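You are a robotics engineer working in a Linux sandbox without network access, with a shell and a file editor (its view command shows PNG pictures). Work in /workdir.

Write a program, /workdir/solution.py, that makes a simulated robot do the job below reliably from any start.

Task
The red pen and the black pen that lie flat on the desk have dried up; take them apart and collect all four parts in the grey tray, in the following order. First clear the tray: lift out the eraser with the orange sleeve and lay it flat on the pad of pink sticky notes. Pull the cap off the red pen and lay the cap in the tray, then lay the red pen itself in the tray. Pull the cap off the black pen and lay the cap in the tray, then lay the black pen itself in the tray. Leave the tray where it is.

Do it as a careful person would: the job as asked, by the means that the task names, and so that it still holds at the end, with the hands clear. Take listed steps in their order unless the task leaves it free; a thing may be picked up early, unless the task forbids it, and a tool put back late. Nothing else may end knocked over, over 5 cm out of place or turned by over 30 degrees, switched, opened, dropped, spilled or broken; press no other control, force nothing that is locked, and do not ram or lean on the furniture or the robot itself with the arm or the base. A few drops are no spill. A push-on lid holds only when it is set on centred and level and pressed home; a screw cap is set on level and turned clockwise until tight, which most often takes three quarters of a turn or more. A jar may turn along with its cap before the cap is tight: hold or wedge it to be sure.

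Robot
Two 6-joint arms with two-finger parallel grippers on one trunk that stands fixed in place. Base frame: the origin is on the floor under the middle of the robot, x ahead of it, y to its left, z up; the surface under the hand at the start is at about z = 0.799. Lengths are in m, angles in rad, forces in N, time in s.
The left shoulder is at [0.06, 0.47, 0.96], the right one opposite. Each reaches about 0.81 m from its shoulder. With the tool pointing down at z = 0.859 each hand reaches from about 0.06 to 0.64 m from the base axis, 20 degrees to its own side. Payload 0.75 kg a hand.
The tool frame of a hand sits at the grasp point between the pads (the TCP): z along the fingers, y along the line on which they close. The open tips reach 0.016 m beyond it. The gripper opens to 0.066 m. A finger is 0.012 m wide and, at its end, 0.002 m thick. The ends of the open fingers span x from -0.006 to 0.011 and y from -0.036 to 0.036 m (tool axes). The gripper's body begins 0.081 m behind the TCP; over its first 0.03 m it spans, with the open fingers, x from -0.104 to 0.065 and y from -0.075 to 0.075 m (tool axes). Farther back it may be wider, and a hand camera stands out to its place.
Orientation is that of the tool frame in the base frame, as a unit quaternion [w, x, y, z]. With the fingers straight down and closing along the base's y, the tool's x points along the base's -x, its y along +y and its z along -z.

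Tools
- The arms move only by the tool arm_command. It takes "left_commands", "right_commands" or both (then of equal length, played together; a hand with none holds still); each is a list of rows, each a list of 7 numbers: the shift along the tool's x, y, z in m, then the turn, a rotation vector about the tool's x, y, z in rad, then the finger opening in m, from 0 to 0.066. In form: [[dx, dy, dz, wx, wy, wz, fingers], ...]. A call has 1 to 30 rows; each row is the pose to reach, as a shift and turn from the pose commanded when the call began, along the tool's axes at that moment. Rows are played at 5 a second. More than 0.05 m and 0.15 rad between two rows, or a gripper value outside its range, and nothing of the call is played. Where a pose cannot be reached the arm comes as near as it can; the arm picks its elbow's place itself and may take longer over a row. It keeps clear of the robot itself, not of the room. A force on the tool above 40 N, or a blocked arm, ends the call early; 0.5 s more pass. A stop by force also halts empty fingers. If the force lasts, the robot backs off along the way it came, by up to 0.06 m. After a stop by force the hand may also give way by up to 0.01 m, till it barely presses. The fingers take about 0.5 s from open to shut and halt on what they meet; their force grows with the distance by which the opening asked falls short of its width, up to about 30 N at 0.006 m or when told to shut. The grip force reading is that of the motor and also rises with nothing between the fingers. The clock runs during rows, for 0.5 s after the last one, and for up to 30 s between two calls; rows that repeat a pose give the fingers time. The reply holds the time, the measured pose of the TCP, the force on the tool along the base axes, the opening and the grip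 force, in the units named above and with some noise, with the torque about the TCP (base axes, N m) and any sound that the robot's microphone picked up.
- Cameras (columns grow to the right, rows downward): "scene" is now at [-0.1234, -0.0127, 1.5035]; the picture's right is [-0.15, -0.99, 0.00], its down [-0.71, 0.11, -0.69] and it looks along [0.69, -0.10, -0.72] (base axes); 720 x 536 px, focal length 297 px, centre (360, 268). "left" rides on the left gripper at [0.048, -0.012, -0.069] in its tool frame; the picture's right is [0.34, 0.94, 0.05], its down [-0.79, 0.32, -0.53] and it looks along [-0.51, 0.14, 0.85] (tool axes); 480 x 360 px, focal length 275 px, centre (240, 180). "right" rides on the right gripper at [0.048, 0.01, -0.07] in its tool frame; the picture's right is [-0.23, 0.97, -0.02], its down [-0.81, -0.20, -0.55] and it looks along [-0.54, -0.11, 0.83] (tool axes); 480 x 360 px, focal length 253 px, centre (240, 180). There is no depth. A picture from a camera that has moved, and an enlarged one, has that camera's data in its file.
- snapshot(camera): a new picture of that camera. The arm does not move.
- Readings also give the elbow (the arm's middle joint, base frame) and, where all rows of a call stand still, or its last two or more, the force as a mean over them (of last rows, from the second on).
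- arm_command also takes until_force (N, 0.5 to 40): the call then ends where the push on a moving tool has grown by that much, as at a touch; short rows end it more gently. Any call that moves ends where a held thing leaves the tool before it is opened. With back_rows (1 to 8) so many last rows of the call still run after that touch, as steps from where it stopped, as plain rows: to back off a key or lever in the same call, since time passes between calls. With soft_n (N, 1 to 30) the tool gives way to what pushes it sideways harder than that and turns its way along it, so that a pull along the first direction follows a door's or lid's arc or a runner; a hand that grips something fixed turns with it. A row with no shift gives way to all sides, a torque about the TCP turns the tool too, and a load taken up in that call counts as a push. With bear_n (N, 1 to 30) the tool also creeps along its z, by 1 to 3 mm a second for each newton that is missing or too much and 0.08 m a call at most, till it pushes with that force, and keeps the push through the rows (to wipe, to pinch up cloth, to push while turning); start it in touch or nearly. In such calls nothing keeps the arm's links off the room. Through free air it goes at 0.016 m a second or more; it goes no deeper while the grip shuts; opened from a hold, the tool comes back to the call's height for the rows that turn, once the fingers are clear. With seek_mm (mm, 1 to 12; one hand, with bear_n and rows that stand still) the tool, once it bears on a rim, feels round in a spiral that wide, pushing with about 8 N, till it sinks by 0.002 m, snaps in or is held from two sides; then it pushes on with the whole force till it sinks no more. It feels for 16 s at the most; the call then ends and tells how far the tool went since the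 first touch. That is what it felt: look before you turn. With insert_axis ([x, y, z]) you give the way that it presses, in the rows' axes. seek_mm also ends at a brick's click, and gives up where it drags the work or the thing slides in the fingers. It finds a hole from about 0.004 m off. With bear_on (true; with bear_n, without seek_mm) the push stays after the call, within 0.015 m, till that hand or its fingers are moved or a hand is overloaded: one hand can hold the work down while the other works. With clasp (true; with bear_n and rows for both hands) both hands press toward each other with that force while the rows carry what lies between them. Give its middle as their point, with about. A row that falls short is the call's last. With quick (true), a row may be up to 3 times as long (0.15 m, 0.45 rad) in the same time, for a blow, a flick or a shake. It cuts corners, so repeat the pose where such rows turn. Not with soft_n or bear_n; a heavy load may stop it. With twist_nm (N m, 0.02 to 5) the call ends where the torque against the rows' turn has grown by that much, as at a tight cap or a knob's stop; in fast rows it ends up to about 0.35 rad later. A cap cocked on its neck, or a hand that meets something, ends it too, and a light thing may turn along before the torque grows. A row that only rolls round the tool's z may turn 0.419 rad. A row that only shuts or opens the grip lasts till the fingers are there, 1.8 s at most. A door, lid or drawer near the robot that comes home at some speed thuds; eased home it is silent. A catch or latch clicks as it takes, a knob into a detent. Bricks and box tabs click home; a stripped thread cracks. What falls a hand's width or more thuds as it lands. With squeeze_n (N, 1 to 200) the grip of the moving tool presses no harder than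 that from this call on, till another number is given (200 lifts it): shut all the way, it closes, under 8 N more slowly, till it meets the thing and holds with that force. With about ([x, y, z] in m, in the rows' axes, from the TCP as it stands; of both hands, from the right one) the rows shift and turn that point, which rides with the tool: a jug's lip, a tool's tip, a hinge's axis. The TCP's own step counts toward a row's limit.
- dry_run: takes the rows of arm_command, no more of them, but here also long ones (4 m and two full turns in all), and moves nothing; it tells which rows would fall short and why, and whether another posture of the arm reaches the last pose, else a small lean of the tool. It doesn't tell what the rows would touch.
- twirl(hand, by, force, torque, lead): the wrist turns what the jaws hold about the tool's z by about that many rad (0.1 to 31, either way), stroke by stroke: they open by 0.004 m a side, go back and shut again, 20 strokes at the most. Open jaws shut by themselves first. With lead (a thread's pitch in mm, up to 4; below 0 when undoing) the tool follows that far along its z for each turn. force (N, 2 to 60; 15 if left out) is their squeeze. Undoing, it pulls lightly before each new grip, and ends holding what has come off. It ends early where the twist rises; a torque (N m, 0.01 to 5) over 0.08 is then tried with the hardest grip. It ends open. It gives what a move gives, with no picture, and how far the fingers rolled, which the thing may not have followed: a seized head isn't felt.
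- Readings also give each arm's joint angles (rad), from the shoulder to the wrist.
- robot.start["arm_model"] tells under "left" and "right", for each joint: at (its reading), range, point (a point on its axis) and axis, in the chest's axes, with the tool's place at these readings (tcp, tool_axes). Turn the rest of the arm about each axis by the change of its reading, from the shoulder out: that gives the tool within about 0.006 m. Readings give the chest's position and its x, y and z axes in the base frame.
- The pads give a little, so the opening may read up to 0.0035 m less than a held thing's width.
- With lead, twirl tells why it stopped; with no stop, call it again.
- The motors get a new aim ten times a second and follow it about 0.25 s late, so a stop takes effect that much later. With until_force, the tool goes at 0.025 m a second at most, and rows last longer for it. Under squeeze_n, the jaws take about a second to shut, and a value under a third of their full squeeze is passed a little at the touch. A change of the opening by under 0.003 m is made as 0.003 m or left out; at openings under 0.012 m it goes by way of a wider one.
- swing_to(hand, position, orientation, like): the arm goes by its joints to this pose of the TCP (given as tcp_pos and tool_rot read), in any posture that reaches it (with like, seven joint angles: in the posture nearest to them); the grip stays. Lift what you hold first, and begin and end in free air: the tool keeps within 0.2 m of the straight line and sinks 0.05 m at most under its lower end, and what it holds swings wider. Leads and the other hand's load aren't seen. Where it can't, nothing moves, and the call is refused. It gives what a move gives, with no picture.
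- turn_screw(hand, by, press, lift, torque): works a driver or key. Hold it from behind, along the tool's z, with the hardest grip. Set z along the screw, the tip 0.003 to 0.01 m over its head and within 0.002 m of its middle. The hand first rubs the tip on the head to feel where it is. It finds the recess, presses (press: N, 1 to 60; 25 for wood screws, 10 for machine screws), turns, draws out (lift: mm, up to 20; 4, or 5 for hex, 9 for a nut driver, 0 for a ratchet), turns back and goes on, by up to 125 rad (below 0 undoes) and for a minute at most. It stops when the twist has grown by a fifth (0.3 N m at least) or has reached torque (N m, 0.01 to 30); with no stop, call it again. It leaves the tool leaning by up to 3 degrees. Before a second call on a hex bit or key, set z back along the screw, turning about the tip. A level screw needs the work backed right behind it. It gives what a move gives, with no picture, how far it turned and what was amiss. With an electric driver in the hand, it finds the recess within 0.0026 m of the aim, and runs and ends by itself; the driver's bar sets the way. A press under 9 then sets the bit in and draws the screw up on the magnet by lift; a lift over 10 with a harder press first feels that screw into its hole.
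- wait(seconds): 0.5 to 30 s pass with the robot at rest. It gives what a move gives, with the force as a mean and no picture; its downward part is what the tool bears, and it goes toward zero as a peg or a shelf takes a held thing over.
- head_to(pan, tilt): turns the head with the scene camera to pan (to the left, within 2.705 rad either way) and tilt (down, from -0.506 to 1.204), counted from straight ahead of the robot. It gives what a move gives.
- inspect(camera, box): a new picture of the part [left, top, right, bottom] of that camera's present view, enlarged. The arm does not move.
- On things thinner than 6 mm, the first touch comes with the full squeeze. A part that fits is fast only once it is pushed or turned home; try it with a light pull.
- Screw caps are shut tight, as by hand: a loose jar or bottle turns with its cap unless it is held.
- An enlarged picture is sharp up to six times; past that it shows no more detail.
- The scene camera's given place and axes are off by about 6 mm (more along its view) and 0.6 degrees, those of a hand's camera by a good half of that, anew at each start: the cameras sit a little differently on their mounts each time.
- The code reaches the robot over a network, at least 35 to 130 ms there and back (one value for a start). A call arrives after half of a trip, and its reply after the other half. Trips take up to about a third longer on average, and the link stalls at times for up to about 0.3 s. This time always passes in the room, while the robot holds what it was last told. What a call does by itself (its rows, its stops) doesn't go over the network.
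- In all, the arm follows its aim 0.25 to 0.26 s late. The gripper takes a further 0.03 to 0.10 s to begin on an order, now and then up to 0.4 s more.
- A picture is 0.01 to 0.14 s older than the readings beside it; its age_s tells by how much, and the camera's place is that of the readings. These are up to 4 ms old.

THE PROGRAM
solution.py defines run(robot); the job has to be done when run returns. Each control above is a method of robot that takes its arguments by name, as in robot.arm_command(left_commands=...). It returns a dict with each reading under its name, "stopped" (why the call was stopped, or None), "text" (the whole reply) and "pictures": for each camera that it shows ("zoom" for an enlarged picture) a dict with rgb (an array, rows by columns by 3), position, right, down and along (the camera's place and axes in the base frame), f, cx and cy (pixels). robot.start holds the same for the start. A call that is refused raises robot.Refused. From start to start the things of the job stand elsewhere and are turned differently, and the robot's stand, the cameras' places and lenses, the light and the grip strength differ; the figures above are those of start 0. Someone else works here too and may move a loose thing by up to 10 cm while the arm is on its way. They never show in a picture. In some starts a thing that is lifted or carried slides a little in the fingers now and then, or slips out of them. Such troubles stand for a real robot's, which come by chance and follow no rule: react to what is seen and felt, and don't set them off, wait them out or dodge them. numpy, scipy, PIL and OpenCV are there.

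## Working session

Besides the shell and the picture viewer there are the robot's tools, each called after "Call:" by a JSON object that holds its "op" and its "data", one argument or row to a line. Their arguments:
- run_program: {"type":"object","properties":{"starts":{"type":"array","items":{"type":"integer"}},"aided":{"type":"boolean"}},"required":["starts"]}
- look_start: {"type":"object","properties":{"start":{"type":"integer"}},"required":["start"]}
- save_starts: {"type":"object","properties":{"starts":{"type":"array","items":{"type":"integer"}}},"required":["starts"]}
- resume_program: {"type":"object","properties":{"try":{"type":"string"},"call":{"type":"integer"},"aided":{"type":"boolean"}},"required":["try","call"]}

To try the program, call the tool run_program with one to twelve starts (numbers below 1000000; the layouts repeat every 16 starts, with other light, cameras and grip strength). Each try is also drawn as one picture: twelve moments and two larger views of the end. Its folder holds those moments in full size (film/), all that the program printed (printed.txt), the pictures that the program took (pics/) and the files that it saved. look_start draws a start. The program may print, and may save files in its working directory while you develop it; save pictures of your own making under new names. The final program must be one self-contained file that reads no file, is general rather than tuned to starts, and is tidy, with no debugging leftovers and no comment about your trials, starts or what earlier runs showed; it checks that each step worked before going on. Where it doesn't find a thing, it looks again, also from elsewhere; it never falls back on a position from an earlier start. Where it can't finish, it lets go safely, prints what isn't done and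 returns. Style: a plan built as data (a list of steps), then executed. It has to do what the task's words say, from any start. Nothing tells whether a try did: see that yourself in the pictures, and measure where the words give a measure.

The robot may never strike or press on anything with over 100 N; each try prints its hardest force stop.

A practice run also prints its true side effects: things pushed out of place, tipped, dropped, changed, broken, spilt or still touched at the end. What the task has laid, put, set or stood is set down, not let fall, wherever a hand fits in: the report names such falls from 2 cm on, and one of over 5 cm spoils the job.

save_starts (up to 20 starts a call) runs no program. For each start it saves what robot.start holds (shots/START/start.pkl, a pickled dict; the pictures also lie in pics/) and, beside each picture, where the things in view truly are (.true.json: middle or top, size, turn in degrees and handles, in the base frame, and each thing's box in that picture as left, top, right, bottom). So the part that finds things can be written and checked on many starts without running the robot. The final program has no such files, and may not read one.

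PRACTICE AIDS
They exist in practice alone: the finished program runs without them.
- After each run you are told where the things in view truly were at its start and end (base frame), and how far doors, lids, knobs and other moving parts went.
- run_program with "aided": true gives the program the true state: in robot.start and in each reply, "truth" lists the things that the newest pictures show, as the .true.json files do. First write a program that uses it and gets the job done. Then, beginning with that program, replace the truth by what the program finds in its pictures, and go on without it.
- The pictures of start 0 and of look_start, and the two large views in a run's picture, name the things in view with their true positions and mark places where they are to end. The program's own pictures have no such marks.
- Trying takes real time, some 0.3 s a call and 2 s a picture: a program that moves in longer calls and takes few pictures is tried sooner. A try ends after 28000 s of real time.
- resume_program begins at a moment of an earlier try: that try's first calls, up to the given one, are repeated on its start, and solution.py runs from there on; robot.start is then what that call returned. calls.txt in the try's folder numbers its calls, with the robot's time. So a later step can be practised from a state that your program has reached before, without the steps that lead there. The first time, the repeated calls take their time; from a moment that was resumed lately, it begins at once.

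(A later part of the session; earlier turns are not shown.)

```bash
cd /workdir && cat src/a_head.py src/e_job.py
```

```text
"""Clear the tray, take the red and the black pen apart and collect the four parts in it.

Things are measured in enlarged pictures of the scene camera, whose frame is the working
frame. A hand finds its true pose in that frame by matching the desk's grain in its own
camera. The tray lies near the end of the arms' reach, so the hands work leaning outward,
and a thing that one hand cannot take all the way is passed on by way of the desk.
"""
import itertools
from copy import copy
from dataclasses import dataclass, replace
from functools import cached_property

import cv2
import numpy as np
from scipy.ndimage import map_coordinates
from scipy.optimize import least_squares
from scipy.spatial.transform import Rotation

PLAN = [
    ("lay", "eraser", "pad"),
    ("uncap", "red"),
    ("lay", "red cap", "tray"),
    ("lay", "red barrel", "tray"),
    ("uncap", "black"),
    ("lay", "black cap", "tray"),
    ("lay", "black barrel", "tray"),
]

ATTEMPTS = 14                           # for each step of the plan
UP = np.array([0.0, 0.0, 1.0])
TIP = np.array([0.007, 0.0, 0.016])     # lowest point of the leaning fingers, tool frame
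ROUGH_DESK = np.array([0.52, 0.0, 0.8])  # where the scene camera first looks for the work
WIDE_OPEN = 0.066
TRAY_FLOOR = 0.004
TRAY_WALL = 0.003
CARRY = 0.042                           # fingertips over the desk, with a load
TRAVEL = 0.068                          # fingertips over the desk, empty


class Setback(Exception):
    """An attempt did not work out; the step starts again with a new look."""


# ---------------------------------------------------------------- the job

def in_work_area(xy):
    return (xy[:, 0] > 0.22) & (xy[:, 0] < 0.8) & (np.abs(xy[:, 1]) < 0.48)


def around(centre, radius):
    return lambda xy: np.linalg.norm(xy - centre, axis=1) < radius


class Job:
    SEEN = 0.37     # least edge contrast of a thing that counts as seen
    SURE = 0.58     # and of one that needs no look elsewhere

    def __init__(self, robot):
        self.link = Link(robot)
        self.last_at = {}           # where to look first for each thing
        self.arms = [Arm(self.link, name, self.last_at) for name in ("left", "right")]
        self.desk_z = ROUGH_DESK[2]
        self.scene = self.desk_map = self.overview = self.slant = None
        self.close_views = []
        self.doubted = []           # things that a hand's camera missed in their places
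        self.laid = set()
        self.tight = set()          # pens on which a pull has failed
        self.things = {}            # what the latest survey found
        self.first = None           # the first survey's overview and things
        self.capped = {"red": True, "black": True}      # None while in doubt

    # ---- looking

    def enlarge(self, xy, angle):
        """An enlarged scene picture, this angle wide, around a place on the desk."""
        height, width = self.scene.rgb.shape[:2]
        size = np.array([1, height / width]) * np.clip(angle * self.scene.f, width / 6, width)
        corner = np.clip(self.scene.project(at_height(xy, self.desk_z)) - size / 2, 0, [width, height] - size)
        box = [int(v) for v in (*corner, *(corner + size))]
        view = View(self.link.call("inspect", camera="scene", box=box)["pictures"]["zoom"])
        TRACE_VIEW("zoom", view, None)
        return view

    def prepare(self):
        """Aim the head, map the desk, and find the desk's height and the hands' true poses."""
        start = self.link.robot.start["pictures"]
        first = [(View(start[arm.name]), *arm.read_frame()) for arm in self.arms]
        sight = ROUGH_DESK - start["scene"]["position"]
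        self.link.call("head_to", pan=0.0, tilt=float(np.arctan2(-sight[2], sight[0])))
        for arm, picture in zip(self.arms, first):
            self.park(arm)
            arm.mount = mount_error([picture, (View(arm.snapshot()), *arm.read_frame())], arm.width)
        self.scene = View(self.link.call("snapshot", camera="scene")["pictures"]["scene"])
        wide = self.enlarge(ROUGH_DESK[:2], 1.1)
        self.desk_map = DeskMap(wide, self.desk_z)
        for arm in self.arms:
            for x, y in ((0.38, 0.25), (0.42, 0.12), (0.34, 0.18), (0.48, 0.2)):
                arm.go(np.array([x, arm.side * y, self.desk_z + 0.16, -arm.side * 0.7, 0, 0]), 0.02)
                if arm.locate(self.desk_map, 12):
                    break
            else:
                raise Setback(f"the {arm.name} hand's camera did not recognise the desk")
            self.park(arm)
        error = np.mean([arm.offset[2] for arm in self.arms])
        self.desk_z -= error
        for arm in self.arms:
            arm.offset = arm.offset - error * sight / sight[2]
        self.survey()
        self.desk_map = DeskMap(wide, self.desk_z, self.things.values())
        TRACE("desk", self.desk_z * 1000, [(a.mount * 1000, a.offset * 1000) for a in self.arms])

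    def support(self, name, xy):
        """Height of what a thing at this place lies on."""
        if SHAPES[kind_of(name)].grips:
            for base in (self.things.get("tray"), self.things.get("pad")):
                if base and base.distance(xy) < 0:
                    return base.floor
        return self.desk_z

    def close_view(self, xy):
        for centre, view in self.close_views:
            if np.linalg.norm(centre - xy) < 0.055:
                return view
        self.close_views.append((xy, self.enlarge(xy, 0.38)))
        return self.close_views[-1][1]

    def spot(self, view, name, allowed, z):
        """The best match in a view, fitted at the height of what it turns out to lie on."""
        thing = find(view, name, z, allowed, self.others(name))
        if thing and self.support(name, thing.xy) != z:
            thing = find(view, name, self.support(name, thing.xy), around(thing.xy, 0.04), self.others(name))
        TRACE("   spot", name, thing and (thing.xy * 1000, round(np.degrees(thing.yaw)), round(thing.scale, 2), round(thing.score, 2)))
        return thing

    def spot_near(self, name, xy):
        """The best match near a place. One that lies off the middle may be only part of the thing."""
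        for _ in range(2):
            thing = self.spot(self.close_view(xy), name, around(xy, 0.05), self.support(name, xy))
            if not thing or np.linalg.norm(thing.xy - xy) < 0.015:
                break
            xy = thing.xy
        return thing

    def area(self, name, radius, tried):
        """Where a thing may be, apart from places tried. A pen or a part of it stays this near its
        last place, and is not where something else has had its colour from the start."""
        def allowed(xy):
            tests = [in_work_area(xy)] + [~around(centre, 0.04)(xy) for centre in tried]
            if clutter is not None:
                tests.append(around(self.last_at[name], radius)(xy))
                tests.append(view.sample(clutter, at_height(xy[:, None], self.desk_z + 0.005))[:, 0] < 0.4)
            return np.all(tests, axis=0)

        clutter = None
        if self.first and name in self.last_at and kind_of(name) in PEN_KINDS:
            view, things = self.first
            clutter = cv2.dilate(blur(view.colour_map(name, things), 1.5), np.ones((7, 7)))
        return allowed

    def look_for(self, name, view, radius=0.16):
        """Look closely where a thing last was and, until it clearly shows, where a wider view suggests."""
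        found = [name in self.last_at and self.spot_near(name, self.last_at[name])]
        tried = []
        while len(tried) < 3 and not (found[-1] and found[-1].score > (self.SEEN if name in self.laid else self.SURE)):
            rough = self.spot(view, name, self.area(name, radius, tried), self.desk_z)
            if not rough or rough.score < self.SEEN / 2:
                break
            tried.append(rough.xy)
            found.append(self.spot_near(name, rough.xy))
        return max(filter(None, found), key=lambda thing: thing.score, default=None)

    def note(self, thing):
        if thing and thing.score > self.SEEN:
            self.things[thing.name] = thing
            self.last_at[thing.name] = thing.xy

    def survey(self):
        """Take the hands out of the way and see where everything lies."""
        for arm in self.arms:
            self.withdraw(arm)
        self.overview = self.enlarge(ROUGH_DESK[:2], 0.95)
        self.things, self.close_views = {}, []
        for name in ("tray", "pad", "eraser"):
            if not self.holder(name):
                self.note(self.look_for(name, self.overview))
        for colour in self.capped:
            if self.capped[colour] is None:
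                self.capped[colour] = self.looks_capped(colour)
            for part in ["barrel", "cap"] if self.is_uncapped(colour) else ["pen"]:
                if not self.holder(f"{colour} {part}"):
                    self.note(self.look_for(f"{colour} {part}", self.overview))
        self.first = self.first or (self.overview, list(self.things.values()))

    def looks_capped(self, colour):
        """Whether cap and barrel show as one pen; None if the cap does not show."""
        pen, cap, barrel = (self.look_for(f"{colour} {part}", self.overview) for part in ("pen", "cap", "barrel"))
        if not (cap and cap.score > self.SEEN):
            return None
        if not (pen and barrel and pen.score > self.SEEN):
            return False
        return bool(max(pen.distance(cap.xy), pen.distance(barrel.xy)) < 0.002)

    def search(self, name):
        """Find a thing that the survey missed: from a free hand over its last place, in closer
        scene pictures all over the desk, then from the hands over the middle of the desk."""
        def from_hands(target):
            for arm in sorted(self.arms, key=lambda arm: np.linalg.norm(target - arm.shoulder[:2])):
                if name not in self.things and not arm.load:
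                    view = self.look_down(arm, target)
                    self.note(view and self.spot(view, name, around(target, 0.15), self.support(name, target)))

        if name in self.last_at:
            from_hands(self.last_at[name])
        for centre in combinations((0.38, 0.64), (0, -0.28, 0.28)):
            if name not in self.things:
                self.note(self.look_for(name, self.enlarge(centre, 0.55), np.inf))
        from_hands(ROUGH_DESK[:2])
        return self.things.get(name)

    def look_down(self, arm, xy):
        """A view of a place from a hand's camera, or None if the desk is not recognised in it."""
        towards = xy - arm.shoulder[:2]
        heading = np.arctan2(towards[1], towards[0])
        stand = arm.shoulder[:2] + direction(heading) * np.clip(np.linalg.norm(towards) - 0.08, 0.3, 0.55)
        arm.opening = WIDE_OPEN
        arm.go(np.r_[stand, self.desk_z + 0.13, heading, 0, 0], 0.02, 0.03)
        view = arm.locate(self.desk_map)
        self.park(arm)
        return view

    def need(self, name):
        if name not in self.things and not self.search(name):
            raise Setback(f"the {name} is nowhere to be seen")
        return self.things[name]

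    def others(self, name):
        return [thing for thing in self.things.values() if thing.name != name]

    def holder(self, name):
        return next((arm for arm in self.arms if arm.load and arm.load.name == name), None)

    def take_bearings(self, arm):
        """Correct the pose of a hand that is close over its work; from farther back if the
        desk's grain matches only weakly there."""
        for failures, least in enumerate((0.66, 0.58, 0.45)):
            if failures:
                arm.go(shifted(arm.pose, -0.035, 0.012), 0.01)
            view = arm.locate(self.desk_map, 8 if failures else 6, least)
            if view:
                return view
        raise Setback(f"the {arm.name} hand's camera did not recognise the desk")

    def confirm(self, arm, view, thing):
        """See that a thing is still in its place, and correct the hand's pose sideways by it.
        Where the scene camera has overruled a doubt, it is not raised again."""
        shift = displacement(view, thing, self.others(thing.name), arm.pose[3])
        overruled = any(old.name == thing.name and np.linalg.norm(old.xy - thing.xy) < 0.004 for old in self.doubted)
        if not overruled and (shift is None or np.linalg.norm(shift) > 0.007):
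            self.doubted.append(thing)
            raise Setback(f"the {thing.name} does not show where it was")
        if shift is not None:
            arm.offset = arm.offset - at_height(shift, 0.0)

    # ---- moving

    def park(self, arm):
        goal = np.array([0.28, arm.side * 0.47, self.desk_z + 0.19, -arm.side * 0.7, 0, 0])
        if np.linalg.norm(arm.pose[:3] - goal[:3]) > 0.04:
            arm.rise(self.desk_z + CARRY)
            arm.rise(self.desk_z + TRAVEL, 0.04)
            arm.go(goal, 0.03, 0.03)

    def withdraw(self, arm):
        """Clear the view: an empty hand parks, a loaded one waits low over the desk."""
        if not arm.load:
            self.park(arm)
            return
        arm.rise(self.desk_z + CARRY)
        spots = combinations([0.41], arm.side * np.linspace(0.45, 0.25, 5))
        spot = max(spots, key=lambda xy: min(self.desk_map.bare_share(xy, 0.06), 0.85))
        arm.go(np.r_[spot, self.desk_z + CARRY, -arm.side * np.pi / 2, 0, arm.load.lean], 0.02)

    def approach(self, arm, pose, height):
        """Bring a hand to this height over the desk near a pose, far enough behind it for the
        camera to have bare desk close before it. Gives its view from there."""
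        arm.rise(self.desk_z + height)
        stands = [shifted(pose, -back, self.desk_z + height - pose[2]) for back in (0.02, 0.04, 0.06, 0.08)]
        arm.go(max(stands, key=lambda stand: min(self.desk_map.bare_share(stand[:2], 0.05), 0.55)), 0.01, 0.025)
        return self.take_bearings(arm)

    def grasp(self, arm, hold, pose, thing):
        """Take a thing from the desk with the fingertips on it. The tray or the pad they would
        drag along, so there they lift off a little before they close. A touch that comes much
        too early may be on the thing itself, so only a little is learnt from it."""
        arm.opening = hold.width + OPEN_BY
        self.confirm(arm, self.approach(arm, pose, TRAVEL), thing)
        arm.come_over(pose, 0.017)
        self.confirm(arm, arm.view(arm.snapshot()), thing)
        error = arm.sink(pose, touch=True)
        if error > 0.65 * thing.shape.height:
            arm.learn_height(0.003)
            raise Setback(f"the fingers came down on something beside the {hold.name}")
        arm.learn_height(error)
        if thing.z != self.desk_z:
            arm.lift_off()
            arm.sink(shifted(pose, up=CLEAR if thing.kind in PEN_KINDS else 1.6 * CLEAR), touch=False)
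        arm.set_fingers(0)
        TRACE("grasped", hold, arm.width, self.link.readings[arm.name + "_gripper_force"], error * 1000, (arm.pose - pose)[:3] * 1000)
        if not 0.004 < arm.width < 1.5 * hold.width:
            arm.set_fingers(max(arm.width, hold.width) + RELEASE_BY)
            arm.learn_height(-max(error, 0))
            raise Setback(f"the fingers did not close on the {hold.name}")
        arm.load = replace(hold, width=arm.width)
        TRACE_VIEW("held", arm.view(arm.snapshot()), arm)

    def release(self, arm):
        arm.load = None
        arm.set_fingers(arm.width + RELEASE_BY)
        arm.rise(self.desk_z + CARRY)

    def deliver(self, route, base):
        """Carry what a hand holds, low over the desk, and set it down."""
        arm, name = route.arm, route.hold.name
        view = self.approach(arm, route.leave, CARRY)
        if base:
            self.confirm(arm, view, base)
        arm.come_over(route.leave, 0.025)
        left = arm.sink(route.leave, touch=False)
        TRACE("set down", name, left * 1000, route.rest[:3] * 1000, np.degrees(wrap(route.rest[3])))
        if left > 0.015:
            raise Setback(f"something is in the way under the {name}")
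        TRACE_VIEW("down", arm.view(arm.snapshot()), arm)
        self.release(arm)

    def route(self, name, places):
        arm = self.holder(name)
        if not len(places[0]):
            return None
        if arm:
            return best_leave(arm, arm.load, arm.pose, places, self.others(name), self.desk_z)
        return best_route(self.arms, self.need(name), places, self.others(name), self.desk_z)

    def transfer(self, name, route, base=None):
        TRACE("ROUTE", name, route.arm.name, round(route.cost, 1), route.hold, np.degrees(route.take[3:]), np.degrees(route.leave[3:]))
        if not self.holder(name):
            self.grasp(route.arm, route.hold, route.take, self.things[name])
        self.deliver(route, base)

    def desk_places(self, name):
        """Free places on the bare desk, with their costs: midway between the arms is best."""
        rests = combinations(np.arange(0.35, 0.54, 0.02), np.arange(-0.14, 0.15, 0.02), [self.desk_z],
                             np.arange(24) * np.pi / 12)
        along = np.linspace(-0.6, 0.6, 7)[:, None] * SHAPES[kind_of(name)].length
        points = rests[:, None, :2] + along * direction(rests[:, None, 3])
        bare = self.overview.sample(self.overview.wood, at_height(points, self.desk_z)) > 0.5
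        if name in self.things:
            bare |= self.things[name].distance(points) < 0.02
        costs = 3 * rest_cost(name, rests, self.others(name), 0.04) + 20 * (1 - bare.mean(axis=1))
        return rests, costs + 5 * np.linalg.norm(rests[:, :2] - [0.42, 0], axis=1)

    def set_aside(self, name):
        """Lay a held thing on the desk."""
        route = self.route(name, usable(*self.desk_places(name), 400))
        if route:
            self.transfer(name, route)
        else:
            self.let_go()

    def relay(self, name, places):
        """A route to a place on the desk from where the thing can be taken on to the places."""
        rests, costs = self.desk_places(name)
        costs = costs + 20 * np.linalg.norm(rests[:, :2] - [0.46, 0], axis=1)
        best, least = None, np.inf
        for yaw in np.arange(6) * np.pi / 6:
            alike = np.abs(wrap(rests[:, 3] - yaw, np.pi)) < 0.01
            first = self.route(name, usable(rests[alike], costs[alike], 60))
            if first:
                there = Thing(name, first.rest[:2], first.rest[3], first.rest[2])
                second = best_route(self.arms, there, places, self.others(name), self.desk_z)
                if second and first.cost + second.cost < least:
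                    best, least = first, first.cost + second.cost
        return best and replace(best, cost=least)

    # ---- the steps: each has a check whether it is done and a go at it

    def places(self, name, base):
        if base.kind == "pad":
            return pad_places(base)
        if self.slant is None:
            self.slant = -min(self.arms, key=lambda arm: np.linalg.norm(base.xy - arm.shoulder[:2])).side
        return tray_places(name, base, self.slant, self.others(name))

    def overhang(self, thing, base):
        """How far a thing sticks out over the tray or pad. Of a barrel, which fits its ink either
        way round, only what shows its colour counts."""
        points = thing.axis(27)
        if thing.kind == "barrel":
            view = self.close_view(thing.xy)
            colour = view.sample(blur(view.colours[colour_of(thing.name)], 3), at_height(points[None], thing.z + 0.004))
            points = np.vstack([thing.xy, points[colour[0] > 0.2]])
        return base.distance(points).max()

    def is_laid(self, name, base_name):
        """A thing that was let go of in the tray and shows nowhere is hidden by the others there."""
        if self.holder(name):
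            return False
        if name in self.laid and not {name, base_name} <= self.things.keys():
            return True
        base, thing = self.need(base_name), self.search(name)
        if thing:
            TRACE("overhang", name, self.overhang(thing, base) * 1000, base.local(thing.xy) * 1000)
            done = self.overhang(thing, base) < (0.002 if name in self.laid else 0.0)
        else:
            TRACE("HIDDEN", name)
            done = base.kind == "tray" and name in self.last_at and base.distance(self.last_at[name]) < 0
        (self.laid.add if done else self.laid.discard)(name)
        return done

    def lay(self, name, base_name):
        base = self.need(base_name)
        places = self.places(name, base)
        route = self.route(name, places)
        if route is None or route.cost > 10:
            detour = self.relay(name, places)
            TRACE("relay?", route and route.cost, detour and detour.cost)
            if detour and (route is None or detour.cost < route.cost):
                route, base = detour, None
        if route is None:
            raise Setback(f"no hand can bring the {name} to the {base_name}")
        self.transfer(name, route, base)

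    def is_uncapped(self, colour):
        return self.capped[colour] is False

    def uncap(self, colour):
        """Pull a pen apart where it lies or, if the hands would be awkward there, first move it."""
        def pulls(rests):
            return best_pull(self.arms, colour, pen.name in self.tight, rests, self.others(pen.name), self.desk_z)

        pen = self.need(f"{colour} pen")
        (cost,), (roles,) = pulls(rest_of(pen))
        TRACE("pull cost", cost)
        if cost > 3:
            rests, costs = self.desk_places(pen.name)
            route = self.route(pen.name, usable(rests, costs + 2 * pulls(rests)[0], 100))
            if route and route.cost < 2 * cost:
                self.transfer(pen.name, route)
                return
        if not np.isfinite(cost):
            raise Setback(f"the hands cannot both reach the {pen.name}")
        try:
            for arm, hold in roles:
                self.grasp(arm, hold, hold.poses(rest_of(pen))[0], pen)
            self.capped[colour] = None
            self.pull(pen)
        except Setback:
            self.let_go()
            raise
        self.capped[colour] = False
        (barrel_arm, _), (cap_arm, _) = roles
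        cap_arm.load = replace(cap_arm.load, along=0.0)
        self.put_down(barrel_arm)
        self.release(barrel_arm)

    def pull(self, pen):
        """Both hands hold the pen. They lift it, and the arm that is less stretched draws its part
        away, without corrections on the way: these would work the pen loose in the fingers."""
        def apart():
            return np.linalg.norm(puller.pose[:2] - keeper.pose[:2])

        self.level()
        puller, keeper = sorted(self.arms, key=lambda arm: -arm.joints(*arm.read_frame())[1])
        start, braced = apart(), pen.name in self.tight
        for rows in self.braced_pull() if braced else ({puller: puller.rows_back(0.006)} for _ in range(20)):
            reply = self.move_both(rows)
            popped = "pop" in reply["text"]
            TRACE("pull", (apart() - start) * 1000, keeper.pose[:3] * 1000, puller.pose[2] * 1000, keeper.force, puller.force)
            if popped or reply["stopped"] or apart() > start + (0.014 if braced else 0.008):
                break
        if braced or not popped:
            self.relax()
            self.level()
        if not popped:
            self.tight.add(pen.name)
            raise Setback("the cap did not come off")
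        if apart() < start + PULL_STROKE - 0.012:
            puller.go(shifted(puller.pose, apart() - start - PULL_STROKE + 0.008), 0.008, 0.005)

    def braced_pull(self):
        """Rows, call by call, for a cap that holds better than the grip. Both hands roll about the
        pen and rest the lower fingertip on the desk, whose push adds to the grip. Then they pull
        ever harder, mostly from the waist, which has the least friction."""
        def rolled(arm):
            return np.r_[arm.pose[:4], -arm.side * BRACE_TILT, arm.pose[5]]

        def force(arm, pull):
            waist = arm.joints(*arm.read_frame())[0][0]
            return np.r_[spin(np.array([0.3, -arm.side]) * pull, waist), BRACE_PUSH]

        yield {arm: arm.rows(rolled(arm), 0.01) for arm in self.arms}
        for pull in np.arange(-8, 35, 2).clip(0, 30):
            yield {arm: arm.rows_straining(force(arm, pull)) for arm in self.arms}

    def level(self):
        """Bring both hands upright and just clear of the desk."""
        def goal(pose):
            return np.r_[pose[:2], self.desk_z + 0.01, pose[3], 0, pose[5]]

        for _ in range(4):
            if any(arm.pose[2] < self.desk_z + 0.006 or abs(arm.pose[4]) > 0.1 for arm in self.arms):
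                self.move_both({arm: arm.rows(goal(arm.pose), 0.05) for arm in self.arms})

    def relax(self):
        """Take the tension out of a pull."""
        for _ in range(12):
            taut = [arm for arm in self.arms if np.abs(arm.torques(arm.force)).max() > 3]
            if taut:
                self.move_both({arm: arm.rows_straining(np.zeros(3)) for arm in taut})

    def move_both(self, rows):
        """Play the rows of each arm together; the shorter list waits at its end."""
        count = max(map(len, rows.values()))
        reply = self.link.call("arm_command", **{
            arm.name + "_commands": (own + own[-1:] * count)[:count] for arm, own in rows.items()})
        for arm in self.arms:
            arm.check_load()
        return reply

    def put_down(self, arm):
        """Lower what a hand holds straight onto what is under it."""
        pose = arm.pose
        pose[2] = self.support(arm.load.name, pose[:2]) + 0.001
        arm.sink(pose, touch=False)

    def let_go(self):
        """Set down whatever is still held, and open the fingers."""
        for arm in self.arms:
            try:
                if arm.load:
                    self.put_down(arm)
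            except Setback as setback:
                print(setback)
        for arm in self.arms:
            arm.load = None
            if arm.opening == 0:
                arm.set_fingers(arm.width + OPEN_BY)

    def carry_out(self, plan):
        """Look, have a go at the first step that is not done, and look again, until all are done
        or one has had its attempts. Gives the steps that are left."""
        checks = {"lay": self.is_laid, "uncap": self.is_uncapped}
        actions = {"lay": self.lay, "uncap": self.uncap}
        attempts = dict.fromkeys(plan, 0)
        pending = list(plan)
        while attempts[pending[0]] <= ATTEMPTS:
            try:
                self.survey()
                pending = list(plan)
                while pending and checks[pending[0][0]](*pending[0][1:]):
                    pending.pop(0)
                if not pending or attempts[pending[0]] == ATTEMPTS:
                    break
                action, *subject = pending[0]
                in_the_way = [arm.load.name for arm in self.arms if arm.load and arm.load.name not in subject]
                TRACE("STEP", pending[0], attempts[pending[0]], "t", self.link.readings["t"], in_the_way)
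                if in_the_way:
                    self.set_aside(in_the_way[0])
                else:
                    actions[action](*subject)
                self.doubted.clear()
            except (Setback, self.link.robot.Refused) as trouble:
                print(f"Trying to {describe(*pending[0])}: {trouble}")
            attempts[pending[0]] += 1
        return pending


def describe(action, name, base=None):
    if action == "uncap":
        return f"pull the cap off the {name} pen"
    return f"lay the {name} {'in' if base == 'tray' else 'on'} the {base}"


def run(robot):
    job = Job(robot)
    pending = PLAN
    try:
        job.prepare()
        pending = job.carry_out(PLAN)
        job.let_go()
        for arm in job.arms:
            job.park(arm)
    except (Setback, robot.Refused) as trouble:
        print(trouble)
    for step in pending:
        print("Not done:", describe(*step))
    if not pending:
        print("Done: the eraser lies on the pad and the four parts lie in the tray.")
```

```bash
cd /workdir && cat src/c_arm.py src/d_plan.py
```

```text
# ---------------------------------------------------------------- arms

FINGERS_DOWN = np.diag([-1.0, 1.0, -1.0])


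def tool_axes(poses):
    """A hand's pose is x, y, z of its fingertips, then heading, sideways tilt and lean. The
    fingers point along the heading by the lean, with the hand's camera underneath."""
    return Rotation.from_euler("ZXY", poses[..., 3:] * [1, 1, -1]).as_matrix() @ FINGERS_DOWN


def shifted(pose, ahead=0.0, up=0.0):
    return pose + [*(ahead * direction(pose[3])), up, 0, 0, 0]


def finger_points(opening, side, lengths):
    """Corners of a finger's cross sections at these lengths back from its tip, tool frame."""
    return np.array([(x, side * (opening / 2 + y), TIP[2] - back) for back in lengths
                     for x in (0.007 + 0.1 * back, -0.003 - 0.1 * back)
                     for y in (0, 0.002 + 0.8 * min(back, 0.048))])


class Link:
    """The robot, with its latest readings."""

    def __init__(self, robot):
        self.robot = robot
        self.readings = robot.start

    def call(self, control, **arguments):
        reply = getattr(self.robot, control)(**arguments)
        if "left_tcp_pos" in reply:
            self.readings = reply
        TRACE_CALL(control, arguments, reply)
        return reply


class Arm:
    SLACK = np.array([0.002, 0.02, 0.0065])     # by how much waist, shoulder and elbow stop short
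    FRICTION = np.array([[-2.6, -1.7], [4.5, 2.1]])     # torques that lower and that raise shoulder and elbow
    STIFFNESS = np.array([220, 180, 290])       # of waist, shoulder and elbow
    SAG = 0.02                                  # by how much the tool droops under its command

    def __init__(self, link, name, last_at):
        self.link, self.name, self.last_at = link, name, last_at
        model = link.robot.start["arm_model"][name]
        shoulder, elbow, wrist = np.array(model["point"])[[1, 3, 5]]
        self.shoulder = shoulder + link.readings["chest position"]
        self.side = np.sign(shoulder[1])
        self.upper, self.fore = np.linalg.norm(elbow - shoulder), np.linalg.norm(wrist - elbow)
        self.hand = np.linalg.norm(model["tcp"] - wrist)
        self.lowest = np.arcsin((elbow - shoulder)[2] / self.upper) + model["at"][1] - model["range"][1][1]
        self.least_spare = 0.008                            # reach that is to be left; grows where it fails
        self.slack = np.zeros(3)
        self.opening = WIDE_OPEN
        self.mount = np.zeros(3)                            # true less given place of its camera
        self.offset, self.twist = np.zeros(3), np.eye(3)    # from the read pose to the true one
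        self.load = None

    @property
    def width(self):
        return self.link.readings[self.name + "_width"]

    @property
    def force(self):
        return np.array(self.link.readings[self.name + "_contact_force"])

    def read_frame(self):
        w, x, y, z = self.link.readings[self.name + "_tool_rot"]
        return np.array(self.link.readings[self.name + "_tcp_pos"]), Rotation.from_quat([x, y, z, w]).as_matrix()

    def frame(self):
        tcp, axes = self.read_frame()
        return tcp + self.offset, axes @ self.twist

    @property
    def pose(self):
        tcp, axes = self.frame()
        return np.r_[tcp + axes @ TIP, Rotation.from_matrix(axes @ FINGERS_DOWN).as_euler("ZXY") * [1, 1, -1]]

    def to_read(self, poses):
        """TCP and tool axes as they read when the hand truly is at these poses."""
        axes = tool_axes(poses)
        return poses[..., :3] - axes @ TIP - self.offset, axes @ self.twist.T

    def joints(self, tcp, axes):
        """Waist, shoulder and elbow angles (upward positive), and the reach that is left."""
        wrist = tcp - self.hand * axes[..., 2] - self.shoulder
        span = np.linalg.norm(wrist, axis=-1)
        near, far = (np.arccos(np.clip((a * a + span * span - b * b) / (2 * a * span), -1, 1))
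                     for a, b in ((self.upper, self.fore), (self.fore, self.upper)))
        angles = [np.arctan2(wrist[..., 1], wrist[..., 0]), np.arcsin(wrist[..., 2] / span) + near, -near - far]
        return np.stack(angles, axis=-1), self.upper + self.fore - span

    def hinges(self, point, angles):
        """Axes of waist, shoulder and elbow at these angles, and how a turn about each shifts a point."""
        waist, lift, _ = angles
        hinges = np.array([UP, *[[np.sin(waist), -np.cos(waist), 0]] * 2])
        elbow = self.shoulder + self.upper * np.r_[np.cos(lift) * direction(waist), np.sin(lift)]
        return hinges, np.cross(hinges, point - [self.shoulder, self.shoulder, elbow])

    def torques(self, force):
        """The torques of waist, shoulder and elbow that a force reading stands for."""
        tcp, axes = self.read_frame()
        return -self.hinges(tcp - self.hand * axes[:, 2], self.joints(tcp, axes)[0])[1] @ force

    def efforts(self):
        """How hard shoulder and elbow strain upward: at 1 and -1 they begin to move."""
        return 2 * (self.torques(self.force)[1:] - self.FRICTION[0]) / np.ptp(self.FRICTION, axis=0) - 1

    def strain(self, poses):
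        """Cost of poses for a stretched arm or a straight wrist; infinite where they can't be had."""
        tcp, axes = self.to_read(poses)
        angles, spare = self.joints(tcp, axes)
        waist, slope = angles[:, 0], angles[:, 1] + angles[:, 2]
        outward, across = spin(axes[:, :2, 2], -waist).T
        bend = np.hypot(np.maximum(outward * np.sin(slope) - axes[:, 2, 2] * np.cos(slope), 0), across)
        possible = ((spare > self.least_spare) & (spare < 0.4) & (angles[:, 1] > self.lowest + 0.04)
                    & (bend > 0.2) & (np.abs(poses[:, 3] - waist) < 1.9))
        return np.where(possible, 3 * ramp(spare, 0.035, 0.008) ** 2 + ramp(bend, 0.4, 0.2), np.inf)

    def rows(self, goal, pace):
        """Rows that ease the hand to a pose, leading each joint by its slack."""
        start = self.pose
        way = goal - start
        count = int(np.clip(np.ceil(max(np.linalg.norm(way[:3]) / pace, np.linalg.norm(way[3:]) / 0.07)), 1, 28))
        shares = np.linspace(0, 1, count + 1)[:, None]
        tcps, frames = self.to_read(start + way * (shares - 0.06 * np.sin(2 * np.pi * shares)))
        angles = self.joints(tcps, frames)[0]
        felt = np.clip(self.efforts() + [[-0.15], [0.15]], -1, 1) * self.SLACK[1:]
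        self.slack = np.r_[self.slack[0], np.clip(self.slack[1:], *felt)]
        commanded = turn((self.slack + [0, self.SAG, 0]) @ self.hinges(tcps[0], angles[0])[0]) @ frames[0]
        before, rows = self.slack, [np.zeros(6)]
        for tcp, axes, posture, step in zip(tcps[1:], frames[1:], angles[1:], np.diff(angles, axis=0)):
            self.slack = np.clip(self.slack + self.SLACK * step / 0.002, -self.SLACK, self.SLACK)
            lead_turn, lead_shift = (self.slack - before) @ np.array(self.hinges(tcp, posture))
            row = np.r_[(tcp - tcps[0] + lead_shift) @ commanded, rotvec_of(frames[0].T @ turn(lead_turn) @ axes)]
            stride = row - rows[-1]
            rows.append(rows[-1] + stride / max(1, np.linalg.norm(stride[:3]) / 0.048,
                                                np.linalg.norm(stride[3:]) / 0.14))
        return [[*row.tolist(), self.opening] for row in rows[1:]]

    def rows_back(self, way):
        """Rows that draw the hand straight back along its heading."""
        return self.rows_by(at_height(-way * direction(self.pose[3]), 0.0), np.zeros(3))

    def rows_straining(self, force):
        """Rows that move the joints' aims of a blocked arm so that its force reading comes nearer to this."""
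        tcp, axes = self.read_frame()
        hinges, levers = self.hinges(tcp, self.joints(tcp, axes)[0])
        leads = self.torques(force - self.force) / self.STIFFNESS
        leads = 0.7 * leads / max(1, np.abs(leads).max() / 0.015)
        return self.rows_by(leads @ levers, leads @ hinges)

    def rows_by(self, shift, rotvec):
        last = np.ravel([shift, rotvec] @ self.read_frame()[1])
        return [[*(last * row / 3).tolist(), self.opening] for row in (1, 2, 3)]

    def command(self, rows):
        reply = self.link.call("arm_command", **{self.name + "_commands": rows})
        self.check_load()
        return reply

    def move(self, goal, pace=0.02):
        self.command(self.rows(goal, pace))
        TRACE("  move", self.name, goal[:3] * 1000, np.degrees(goal[3:]), "err", (self.pose - goal)[:3] * 1000, np.degrees((self.pose - goal)[3:]), self.link.readings[self.name + "_contact_force"], self.efforts() * 10, self.width)

    def go(self, goal, within=0.004, pace=0.02):
        """Move to a pose and correct until the fingertips are there."""
        for _ in range(5):
            self.move(goal, pace)
            miss = self.pose - goal
            if np.linalg.norm(miss[:3]) < within and np.abs(miss[3:]).max() < 0.06:
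                return
        if np.linalg.norm(miss[:3]) > within + 0.006 or np.abs(miss[3:]).max() > 0.15:
            if self.joints(*self.to_read(goal))[1] < self.least_spare + 0.01:
                self.least_spare += 0.006
            raise Setback(f"the {self.name} hand did not get where it was sent")

    def come_over(self, pose, height):
        """Bring the fingertips to this height over a pose, steeply at the last."""
        if np.linalg.norm(self.pose[:2] - pose[:2]) > 0.035:
            self.move(shifted(pose, -0.01, max(self.pose[2] - pose[2] - 0.01, 0.038)), 0.015)
        self.go(shifted(pose, up=height), 0.003, 0.01)

    def rise(self, z, spare=0.0):
        """Bring the fingertips up to at least this height. They go straight up, unless that would
        stretch a far-reaching arm further or leave it less than this reach to spare."""
        goal = np.r_[self.pose[:2], z, self.pose[3:]]
        spare = max(spare, min(self.joints(*self.read_frame())[1], 0.018))
        (waist, _, _), left = self.joints(*self.to_read(goal))
        goal[:2] -= max(spare - left, 0) * direction(waist)
        for _ in range(3):
            if self.pose[2] < z - 0.005:
                self.move(goal, 0.012)

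    def sink(self, goal, touch):
        """Lower the hand in small steps, to the pose's height or, with touch, until it rests
        lightly on what is there. Gives how far above that height it ended."""
        lag = 0.0
        for _ in range(24):
            height = self.pose[2] - goal[2]
            resting = lag > np.clip(0.7 * height, 0.0014, 0.01) and self.efforts()[0] < -1.05
            if resting or height < (-0.012 if touch else 0.0008):
                break
            step = np.clip(height - 0.001, 0.002, 0.004) if touch else min(height, 0.004)
            astray = height > 0.005 and np.linalg.norm(self.pose[:2] - goal[:2]) > 0.003
            self.move(shifted(goal, up=height - step) if astray and not lag else shifted(self.pose, up=-step))
            sunk = height - (self.pose[2] - goal[2])
            lag = lag + step - sunk if sunk < 0.4 * step else 0.0
        return self.pose[2] - goal[2]

    def lift_off(self):
        """Raise the fingertips just clear of what they touch."""
        z = self.pose[2]
        for _ in range(8):
            if self.pose[2] < z + 0.0012:
                self.move(shifted(self.pose, up=0.0012))

    def learn_height(self, error):
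        """The fingertips touch a surface while they seem to be this far above it."""
        self.mount = self.mount + error * UP @ self.frame()[1]
        self.offset = self.offset - error * UP

    def set_fingers(self, opening):
        """Move the fingers, after easing off whatever their tips may bear on."""
        rows = self.rows(shifted(self.pose, up=0.0005), 0.01)
        self.opening = float(min(opening, WIDE_OPEN))
        for _ in range(3):
            rows += [rows[0][:6] + [self.opening]] * 3
            if not self.command(rows)["stopped"]:
                break
            rows = [[0.0] * 6 + [self.opening]]

    def check_load(self):
        """Keep track of where the load is, and notice when it has left the fingers."""
        load = self.load
        if load:
            self.last_at[load.name] = self.pose[:2] - load.along * direction(self.pose[3] - load.skew)
            if self.width < 0.5 * load.width:
                self.load = None
                raise Setback(f"the {load.name} slipped out of the {self.name} hand")

    def view(self, picture):
        """A picture of the hand's camera, placed by the hand's true pose, the fingers left out."""
        view = View(picture)
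        (read_tcp, read_axes), (tcp, axes) = self.read_frame(), self.frame()
        view.position = tcp + axes @ ((view.position - read_tcp) @ read_axes + self.mount)
        view.axes = axes @ read_axes.T @ view.axes
        for side in (-1, 1):
            view.clear *= 1 - view.cover(tcp + finger_points(self.width, side, (0, 0.048, 0.085)) @ axes.T)
        view.clear = cv2.erode(view.clear, np.ones((13, 13), np.uint8))
        return view

    def snapshot(self):
        return self.link.call("snapshot", camera=self.name)["pictures"][self.name]

    def locate(self, desk_map, degrees=6, least=0.45):
        """Correct the hand's pose by what its camera sees of the desk. Gives that view, or None
        if the desk was not recognised in it."""
        view = self.view(self.snapshot())
        tcp, axes = self.frame()
        change = desk_map.align(view, tcp, degrees, least)
        TRACE_VIEW(self.name, view, self, raw=True)
        if change is None:
            return None
        self.twist = self.read_frame()[1].T @ turn(change[:3]) @ axes
        self.offset = self.offset + change[3:]
        return view.moved(tcp, change)


# ---------------------------------------------------------------- choosing grasps and places

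LEANS = np.radians([15, 25, 32, 37, 42, 47])
PULL_LEANS = np.radians([36, 41])
PULL_GRIPS = {"barrel": -0.039, "cap": 0.045}   # along the capped pen, from its middle
PULL_STROKE = 0.065
BRACE_TILT = 0.45       # of hands that rest one fingertip on the desk while they pull
BRACE_PUSH = 14.0       # and the force that they read then, the joints' friction included
OPEN_BY = 0.018         # fingers wider than the thing, to take it
RELEASE_BY = 0.007      # and to let go of it
CLEAR = 0.0025          # fingertips over the tray's floor or the pad, which they would drag along
TRAY_LAYOUT = {         # across and along the tray, from its middle
    "red barrel": (0.009, 0), "black barrel": (-0.012, 0), "red cap": (0.02, -0.04), "black cap": (-0.022, 0.04)}


@dataclass(frozen=True)
class Hold:
    """How a thing sits in a hand: where along its axis, the hand's heading against that axis,
    the hand's lean, and the width between the fingers."""
    name: str
    along: float
    skew: float
    lean: float
    width: float

    def poses(self, rests, tilt=0.0, up=0.0):
        """Hand poses for the thing resting at (x, y, z, yaw)."""
        return np.column_stack([rests[:, :2] + self.along * direction(rests[:, 3]), rests[:, 2] + up,
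                                wrap(rests[:, 3] + self.skew), np.tile([tilt, self.lean], (len(rests), 1))])


@dataclass(frozen=True)
class Route:
    cost: float
    arm: Arm
    hold: Hold
    take: np.ndarray
    leave: np.ndarray
    rest: np.ndarray


def rest_of(thing):
    return np.array([[*thing.xy, thing.z, thing.yaw]])


def gap(points, thing):
    """Free space between points and a thing; of the tray only the walls count."""
    beside = thing.distance(points[..., :2])
    if thing.kind == "tray":
        beside = np.abs(beside + TRAY_WALL / 2) - TRAY_WALL / 2
    return np.maximum(beside, points[..., 2] - thing.top)


def hand_cost(arm, poses, opening, others, desk_z):
    """Cost of hand poses: strain, lean, tilt, and nearness of fingers or camera to other things."""
    cost = arm.strain(poses) + 12 * poses[:, 4] ** 2 + 8 * (poses[:, 5] - 0.5) ** 2
    live = np.isfinite(cost)
    if not live.any():
        return cost
    fingers = np.vstack([finger_points(opening, side, np.linspace(0, 0.048, 13)) for side in (-1, 1)])
    body = np.vstack([combinations([0.07], (-0.03, 0, 0.03), [-0.076]), combinations([0.025], (-0.075, 0.075), [-0.078])])
    points = poses[live, None, :3] + (np.vstack([fingers, body]) - TIP) @ tool_axes(poses[live]).transpose(0, 2, 1)
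    margin = np.r_[np.full(len(fingers), 0.004), np.full(len(body), 0.008)]
    crowding = ramp(points[:, len(fingers):, 2].min(axis=1) - desk_z, 0.02, 0.005) * 10
    for thing in others:
        short = np.maximum(margin + 0.003 * (thing.kind == "tray") - gap(points, thing), 0).max(axis=1) / 0.004
        crowding += short ** 2 * (0.7 if thing.kind in PEN_KINDS and thing.z == desk_z else 2)
    cost[live] += crowding
    return cost


def rest_cost(name, rests, others, room):
    """Cost of resting places (x, y, z, yaw) that leave less than this room around the thing."""
    shape = SHAPES[kind_of(name)]
    along = np.linspace(-0.5, 0.5, 11)[:, None] * (shape.length - shape.width)
    points = at_height(rests[:, None, :2] + along * direction(rests[:, None, 3]), rests[:, 2:3] - 1)
    cost = np.zeros(len(rests))
    for thing in others:
        free = gap(points, thing).min(axis=1) - shape.width / 2
        cost += 4 * np.maximum(1 - free / room, 0) ** 2
        if thing.kind == "tray":
            cost[free < 0.003] = np.inf
    return cost


def tilts_for(name):
    """Round things may be rolled about their axis; the eraser has to stay nearly flat."""
    return np.radians([0, -6, 6, -12, 12] if name == "eraser" else [0, -9, 9, -18, 18])


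def holds_for(thing):
    skews = np.radians([0, -8, 8, -16, 16]) if thing.kind == "eraser" else [0.0]
    for (rank, along), half_turn, skew, lean in itertools.product(
            enumerate(thing.shape.grips), (0, np.pi), skews, LEANS):
        yield Hold(thing.name, along, half_turn + skew, lean, 2 * thing.half[1]), 0.3 * rank + 30 * skew ** 2


def best_leave(arm, hold, take, places, others, desk_z):
    """The best way for a hand to bring what it holds to one of the places (rests, costs)."""
    rests, costs = places
    options = list(itertools.product(tilts_for(hold.name), (0, 0.004, 0.009)))
    poses = np.vstack([hold.poses(rests, tilt, CLEAR + up + abs(np.sin(tilt)) * (hold.width + RELEASE_BY) / 2)
                       for tilt, up in options])
    cost = np.concatenate([costs + 250 * up for _, up in options])
    cost += hand_cost(arm, poses, hold.width + RELEASE_BY, others, desk_z) + 0.2 * np.abs(poses[:, 3] - take[3])
    for index in np.argsort(cost)[:200]:
        if np.isfinite(cost[index]) and np.isfinite(arm.strain(np.linspace(take, poses[index], 9)[2:-1])).all():
            return Route(cost[index], arm, hold, take, poses[index], rests[index % len(rests)])
    return None


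def best_route(arms, thing, places, others, desk_z):
    """The best way for one of the arms to take a thing and bring it to one of the places."""
    takes = []
    for arm, (hold, dislike) in itertools.product(arms, holds_for(thing)):
        poses = np.vstack([hold.poses(rest_of(thing), tilt) for tilt in tilts_for(thing.name)])
        poses[:, 2] += np.abs(np.sin(poses[:, 4])) * (hold.width + OPEN_BY) / 2
        cost = dislike + hand_cost(arm, poses, hold.width + OPEN_BY, others, desk_z)
        cost += 20 * ((poses[:, 2] - thing.z) / thing.shape.height) ** 2
        takes.append((cost.min(), arm, hold, poses[cost.argmin()]))
    best = None
    for cost, arm, hold, take in sorted(takes, key=lambda entry: entry[0]):
        if cost >= (best.cost if best else np.inf):
            break
        route = best_leave(arm, hold, take, places, others, desk_z)
        if route and (best is None or cost + route.cost < best.cost):
            best = replace(route, cost=cost + route.cost)
    return best


def best_pull(arms, colour, braced, rests, others, desk_z):
    """For places of a capped pen: the cost of pulling it apart there, and for each place
    which arm takes which part how. A braced pull wants the pen square between the shoulders,
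    and room ahead, where the hands go when the cap gives."""
    options, costs = [], []
    for pair, lean in itertools.product(itertools.permutations(arms), PULL_LEANS):
        roles = [(arm, Hold(f"{colour} {part}", along, np.pi * (along > 0), lean, SHAPES[part].width))
                 for arm, (part, along) in zip(pair, PULL_GRIPS.items())]
        cost = braced * (40 * np.cos(rests[:, 3]) ** 2 + 300 * rests[:, 1] ** 2 + 20 * rests[:, 0])
        for arm, hold in roles:
            poses = hold.poses(rests)
            drawn = replace(hold, along=hold.along + np.sign(hold.along) * PULL_STROKE).poses(rests, up=0.012)
            cost += hand_cost(arm, poses, hold.width + OPEN_BY, others, desk_z) + 2 * arm.strain(poses)
            cost += 0.3 * hand_cost(arm, drawn, hold.width, others, desk_z)
            if braced:
                ahead = hold.poses(rests + [0.03, 0, 0, 0], -arm.side * BRACE_TILT)
                cost += hand_cost(arm, ahead, hold.width, others, desk_z)
        options.append(roles)
        costs.append(cost)
    return np.min(costs, axis=0), [options[i] for i in np.argmin(costs, axis=0)]


def usable(rests, costs, count):
    order = np.argsort(costs)[:count]
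    order = order[np.isfinite(costs[order])]
    return rests[order], costs[order]


def pad_places(pad):
    yaws = np.arange(24) * np.pi / 12
    return combinations([pad.xy[0]], [pad.xy[1]], [pad.floor], pad.yaw + yaws), 0.3 * np.abs(np.cos(2 * yaws))


def tray_places(name, tray, slant, others):
    """Places in the tray. The barrels go side by side and aslant, which leaves the most room
    at their ends, and the caps into the two corners that this leaves free."""
    away = wrap(tray.yaw + np.pi / 2, np.pi)
    yaw = away + np.pi / 2 - slant * 0.33
    wishes = {part: Thing(part, tray.xy + spin(np.array([x, slant * y]), away), yaw, tray.floor)
              for part, (x, y) in TRAY_LAYOUT.items()}
    wish = wishes.pop(name)
    for thing in others:
        if tray.distance(thing.xy) < 0:
            wishes.pop(thing.name, None)
    if wish.kind == "barrel":
        spots = combinations(np.arange(-0.021, 0.022, 0.003), [0], np.arange(72) * np.pi / 36)
    else:
        spots = combinations(np.arange(-0.024, 0.025, 0.004), np.arange(-0.04, 0.041, 0.01), np.arange(24) * np.pi / 12)
    rests = np.column_stack([at_height(tray.xy + spin(spots[:, :2], away), tray.floor), yaw + spots[:, 2]])
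    costs = 80 * np.hypot(np.linalg.norm(rests[:, :2] - wish.xy, axis=1), wrap(spots[:, 2], np.pi) * wish.half[0])
    return usable(rests, costs + rest_cost(name, rests, [*others, *wishes.values()], 0.01), 400)
```

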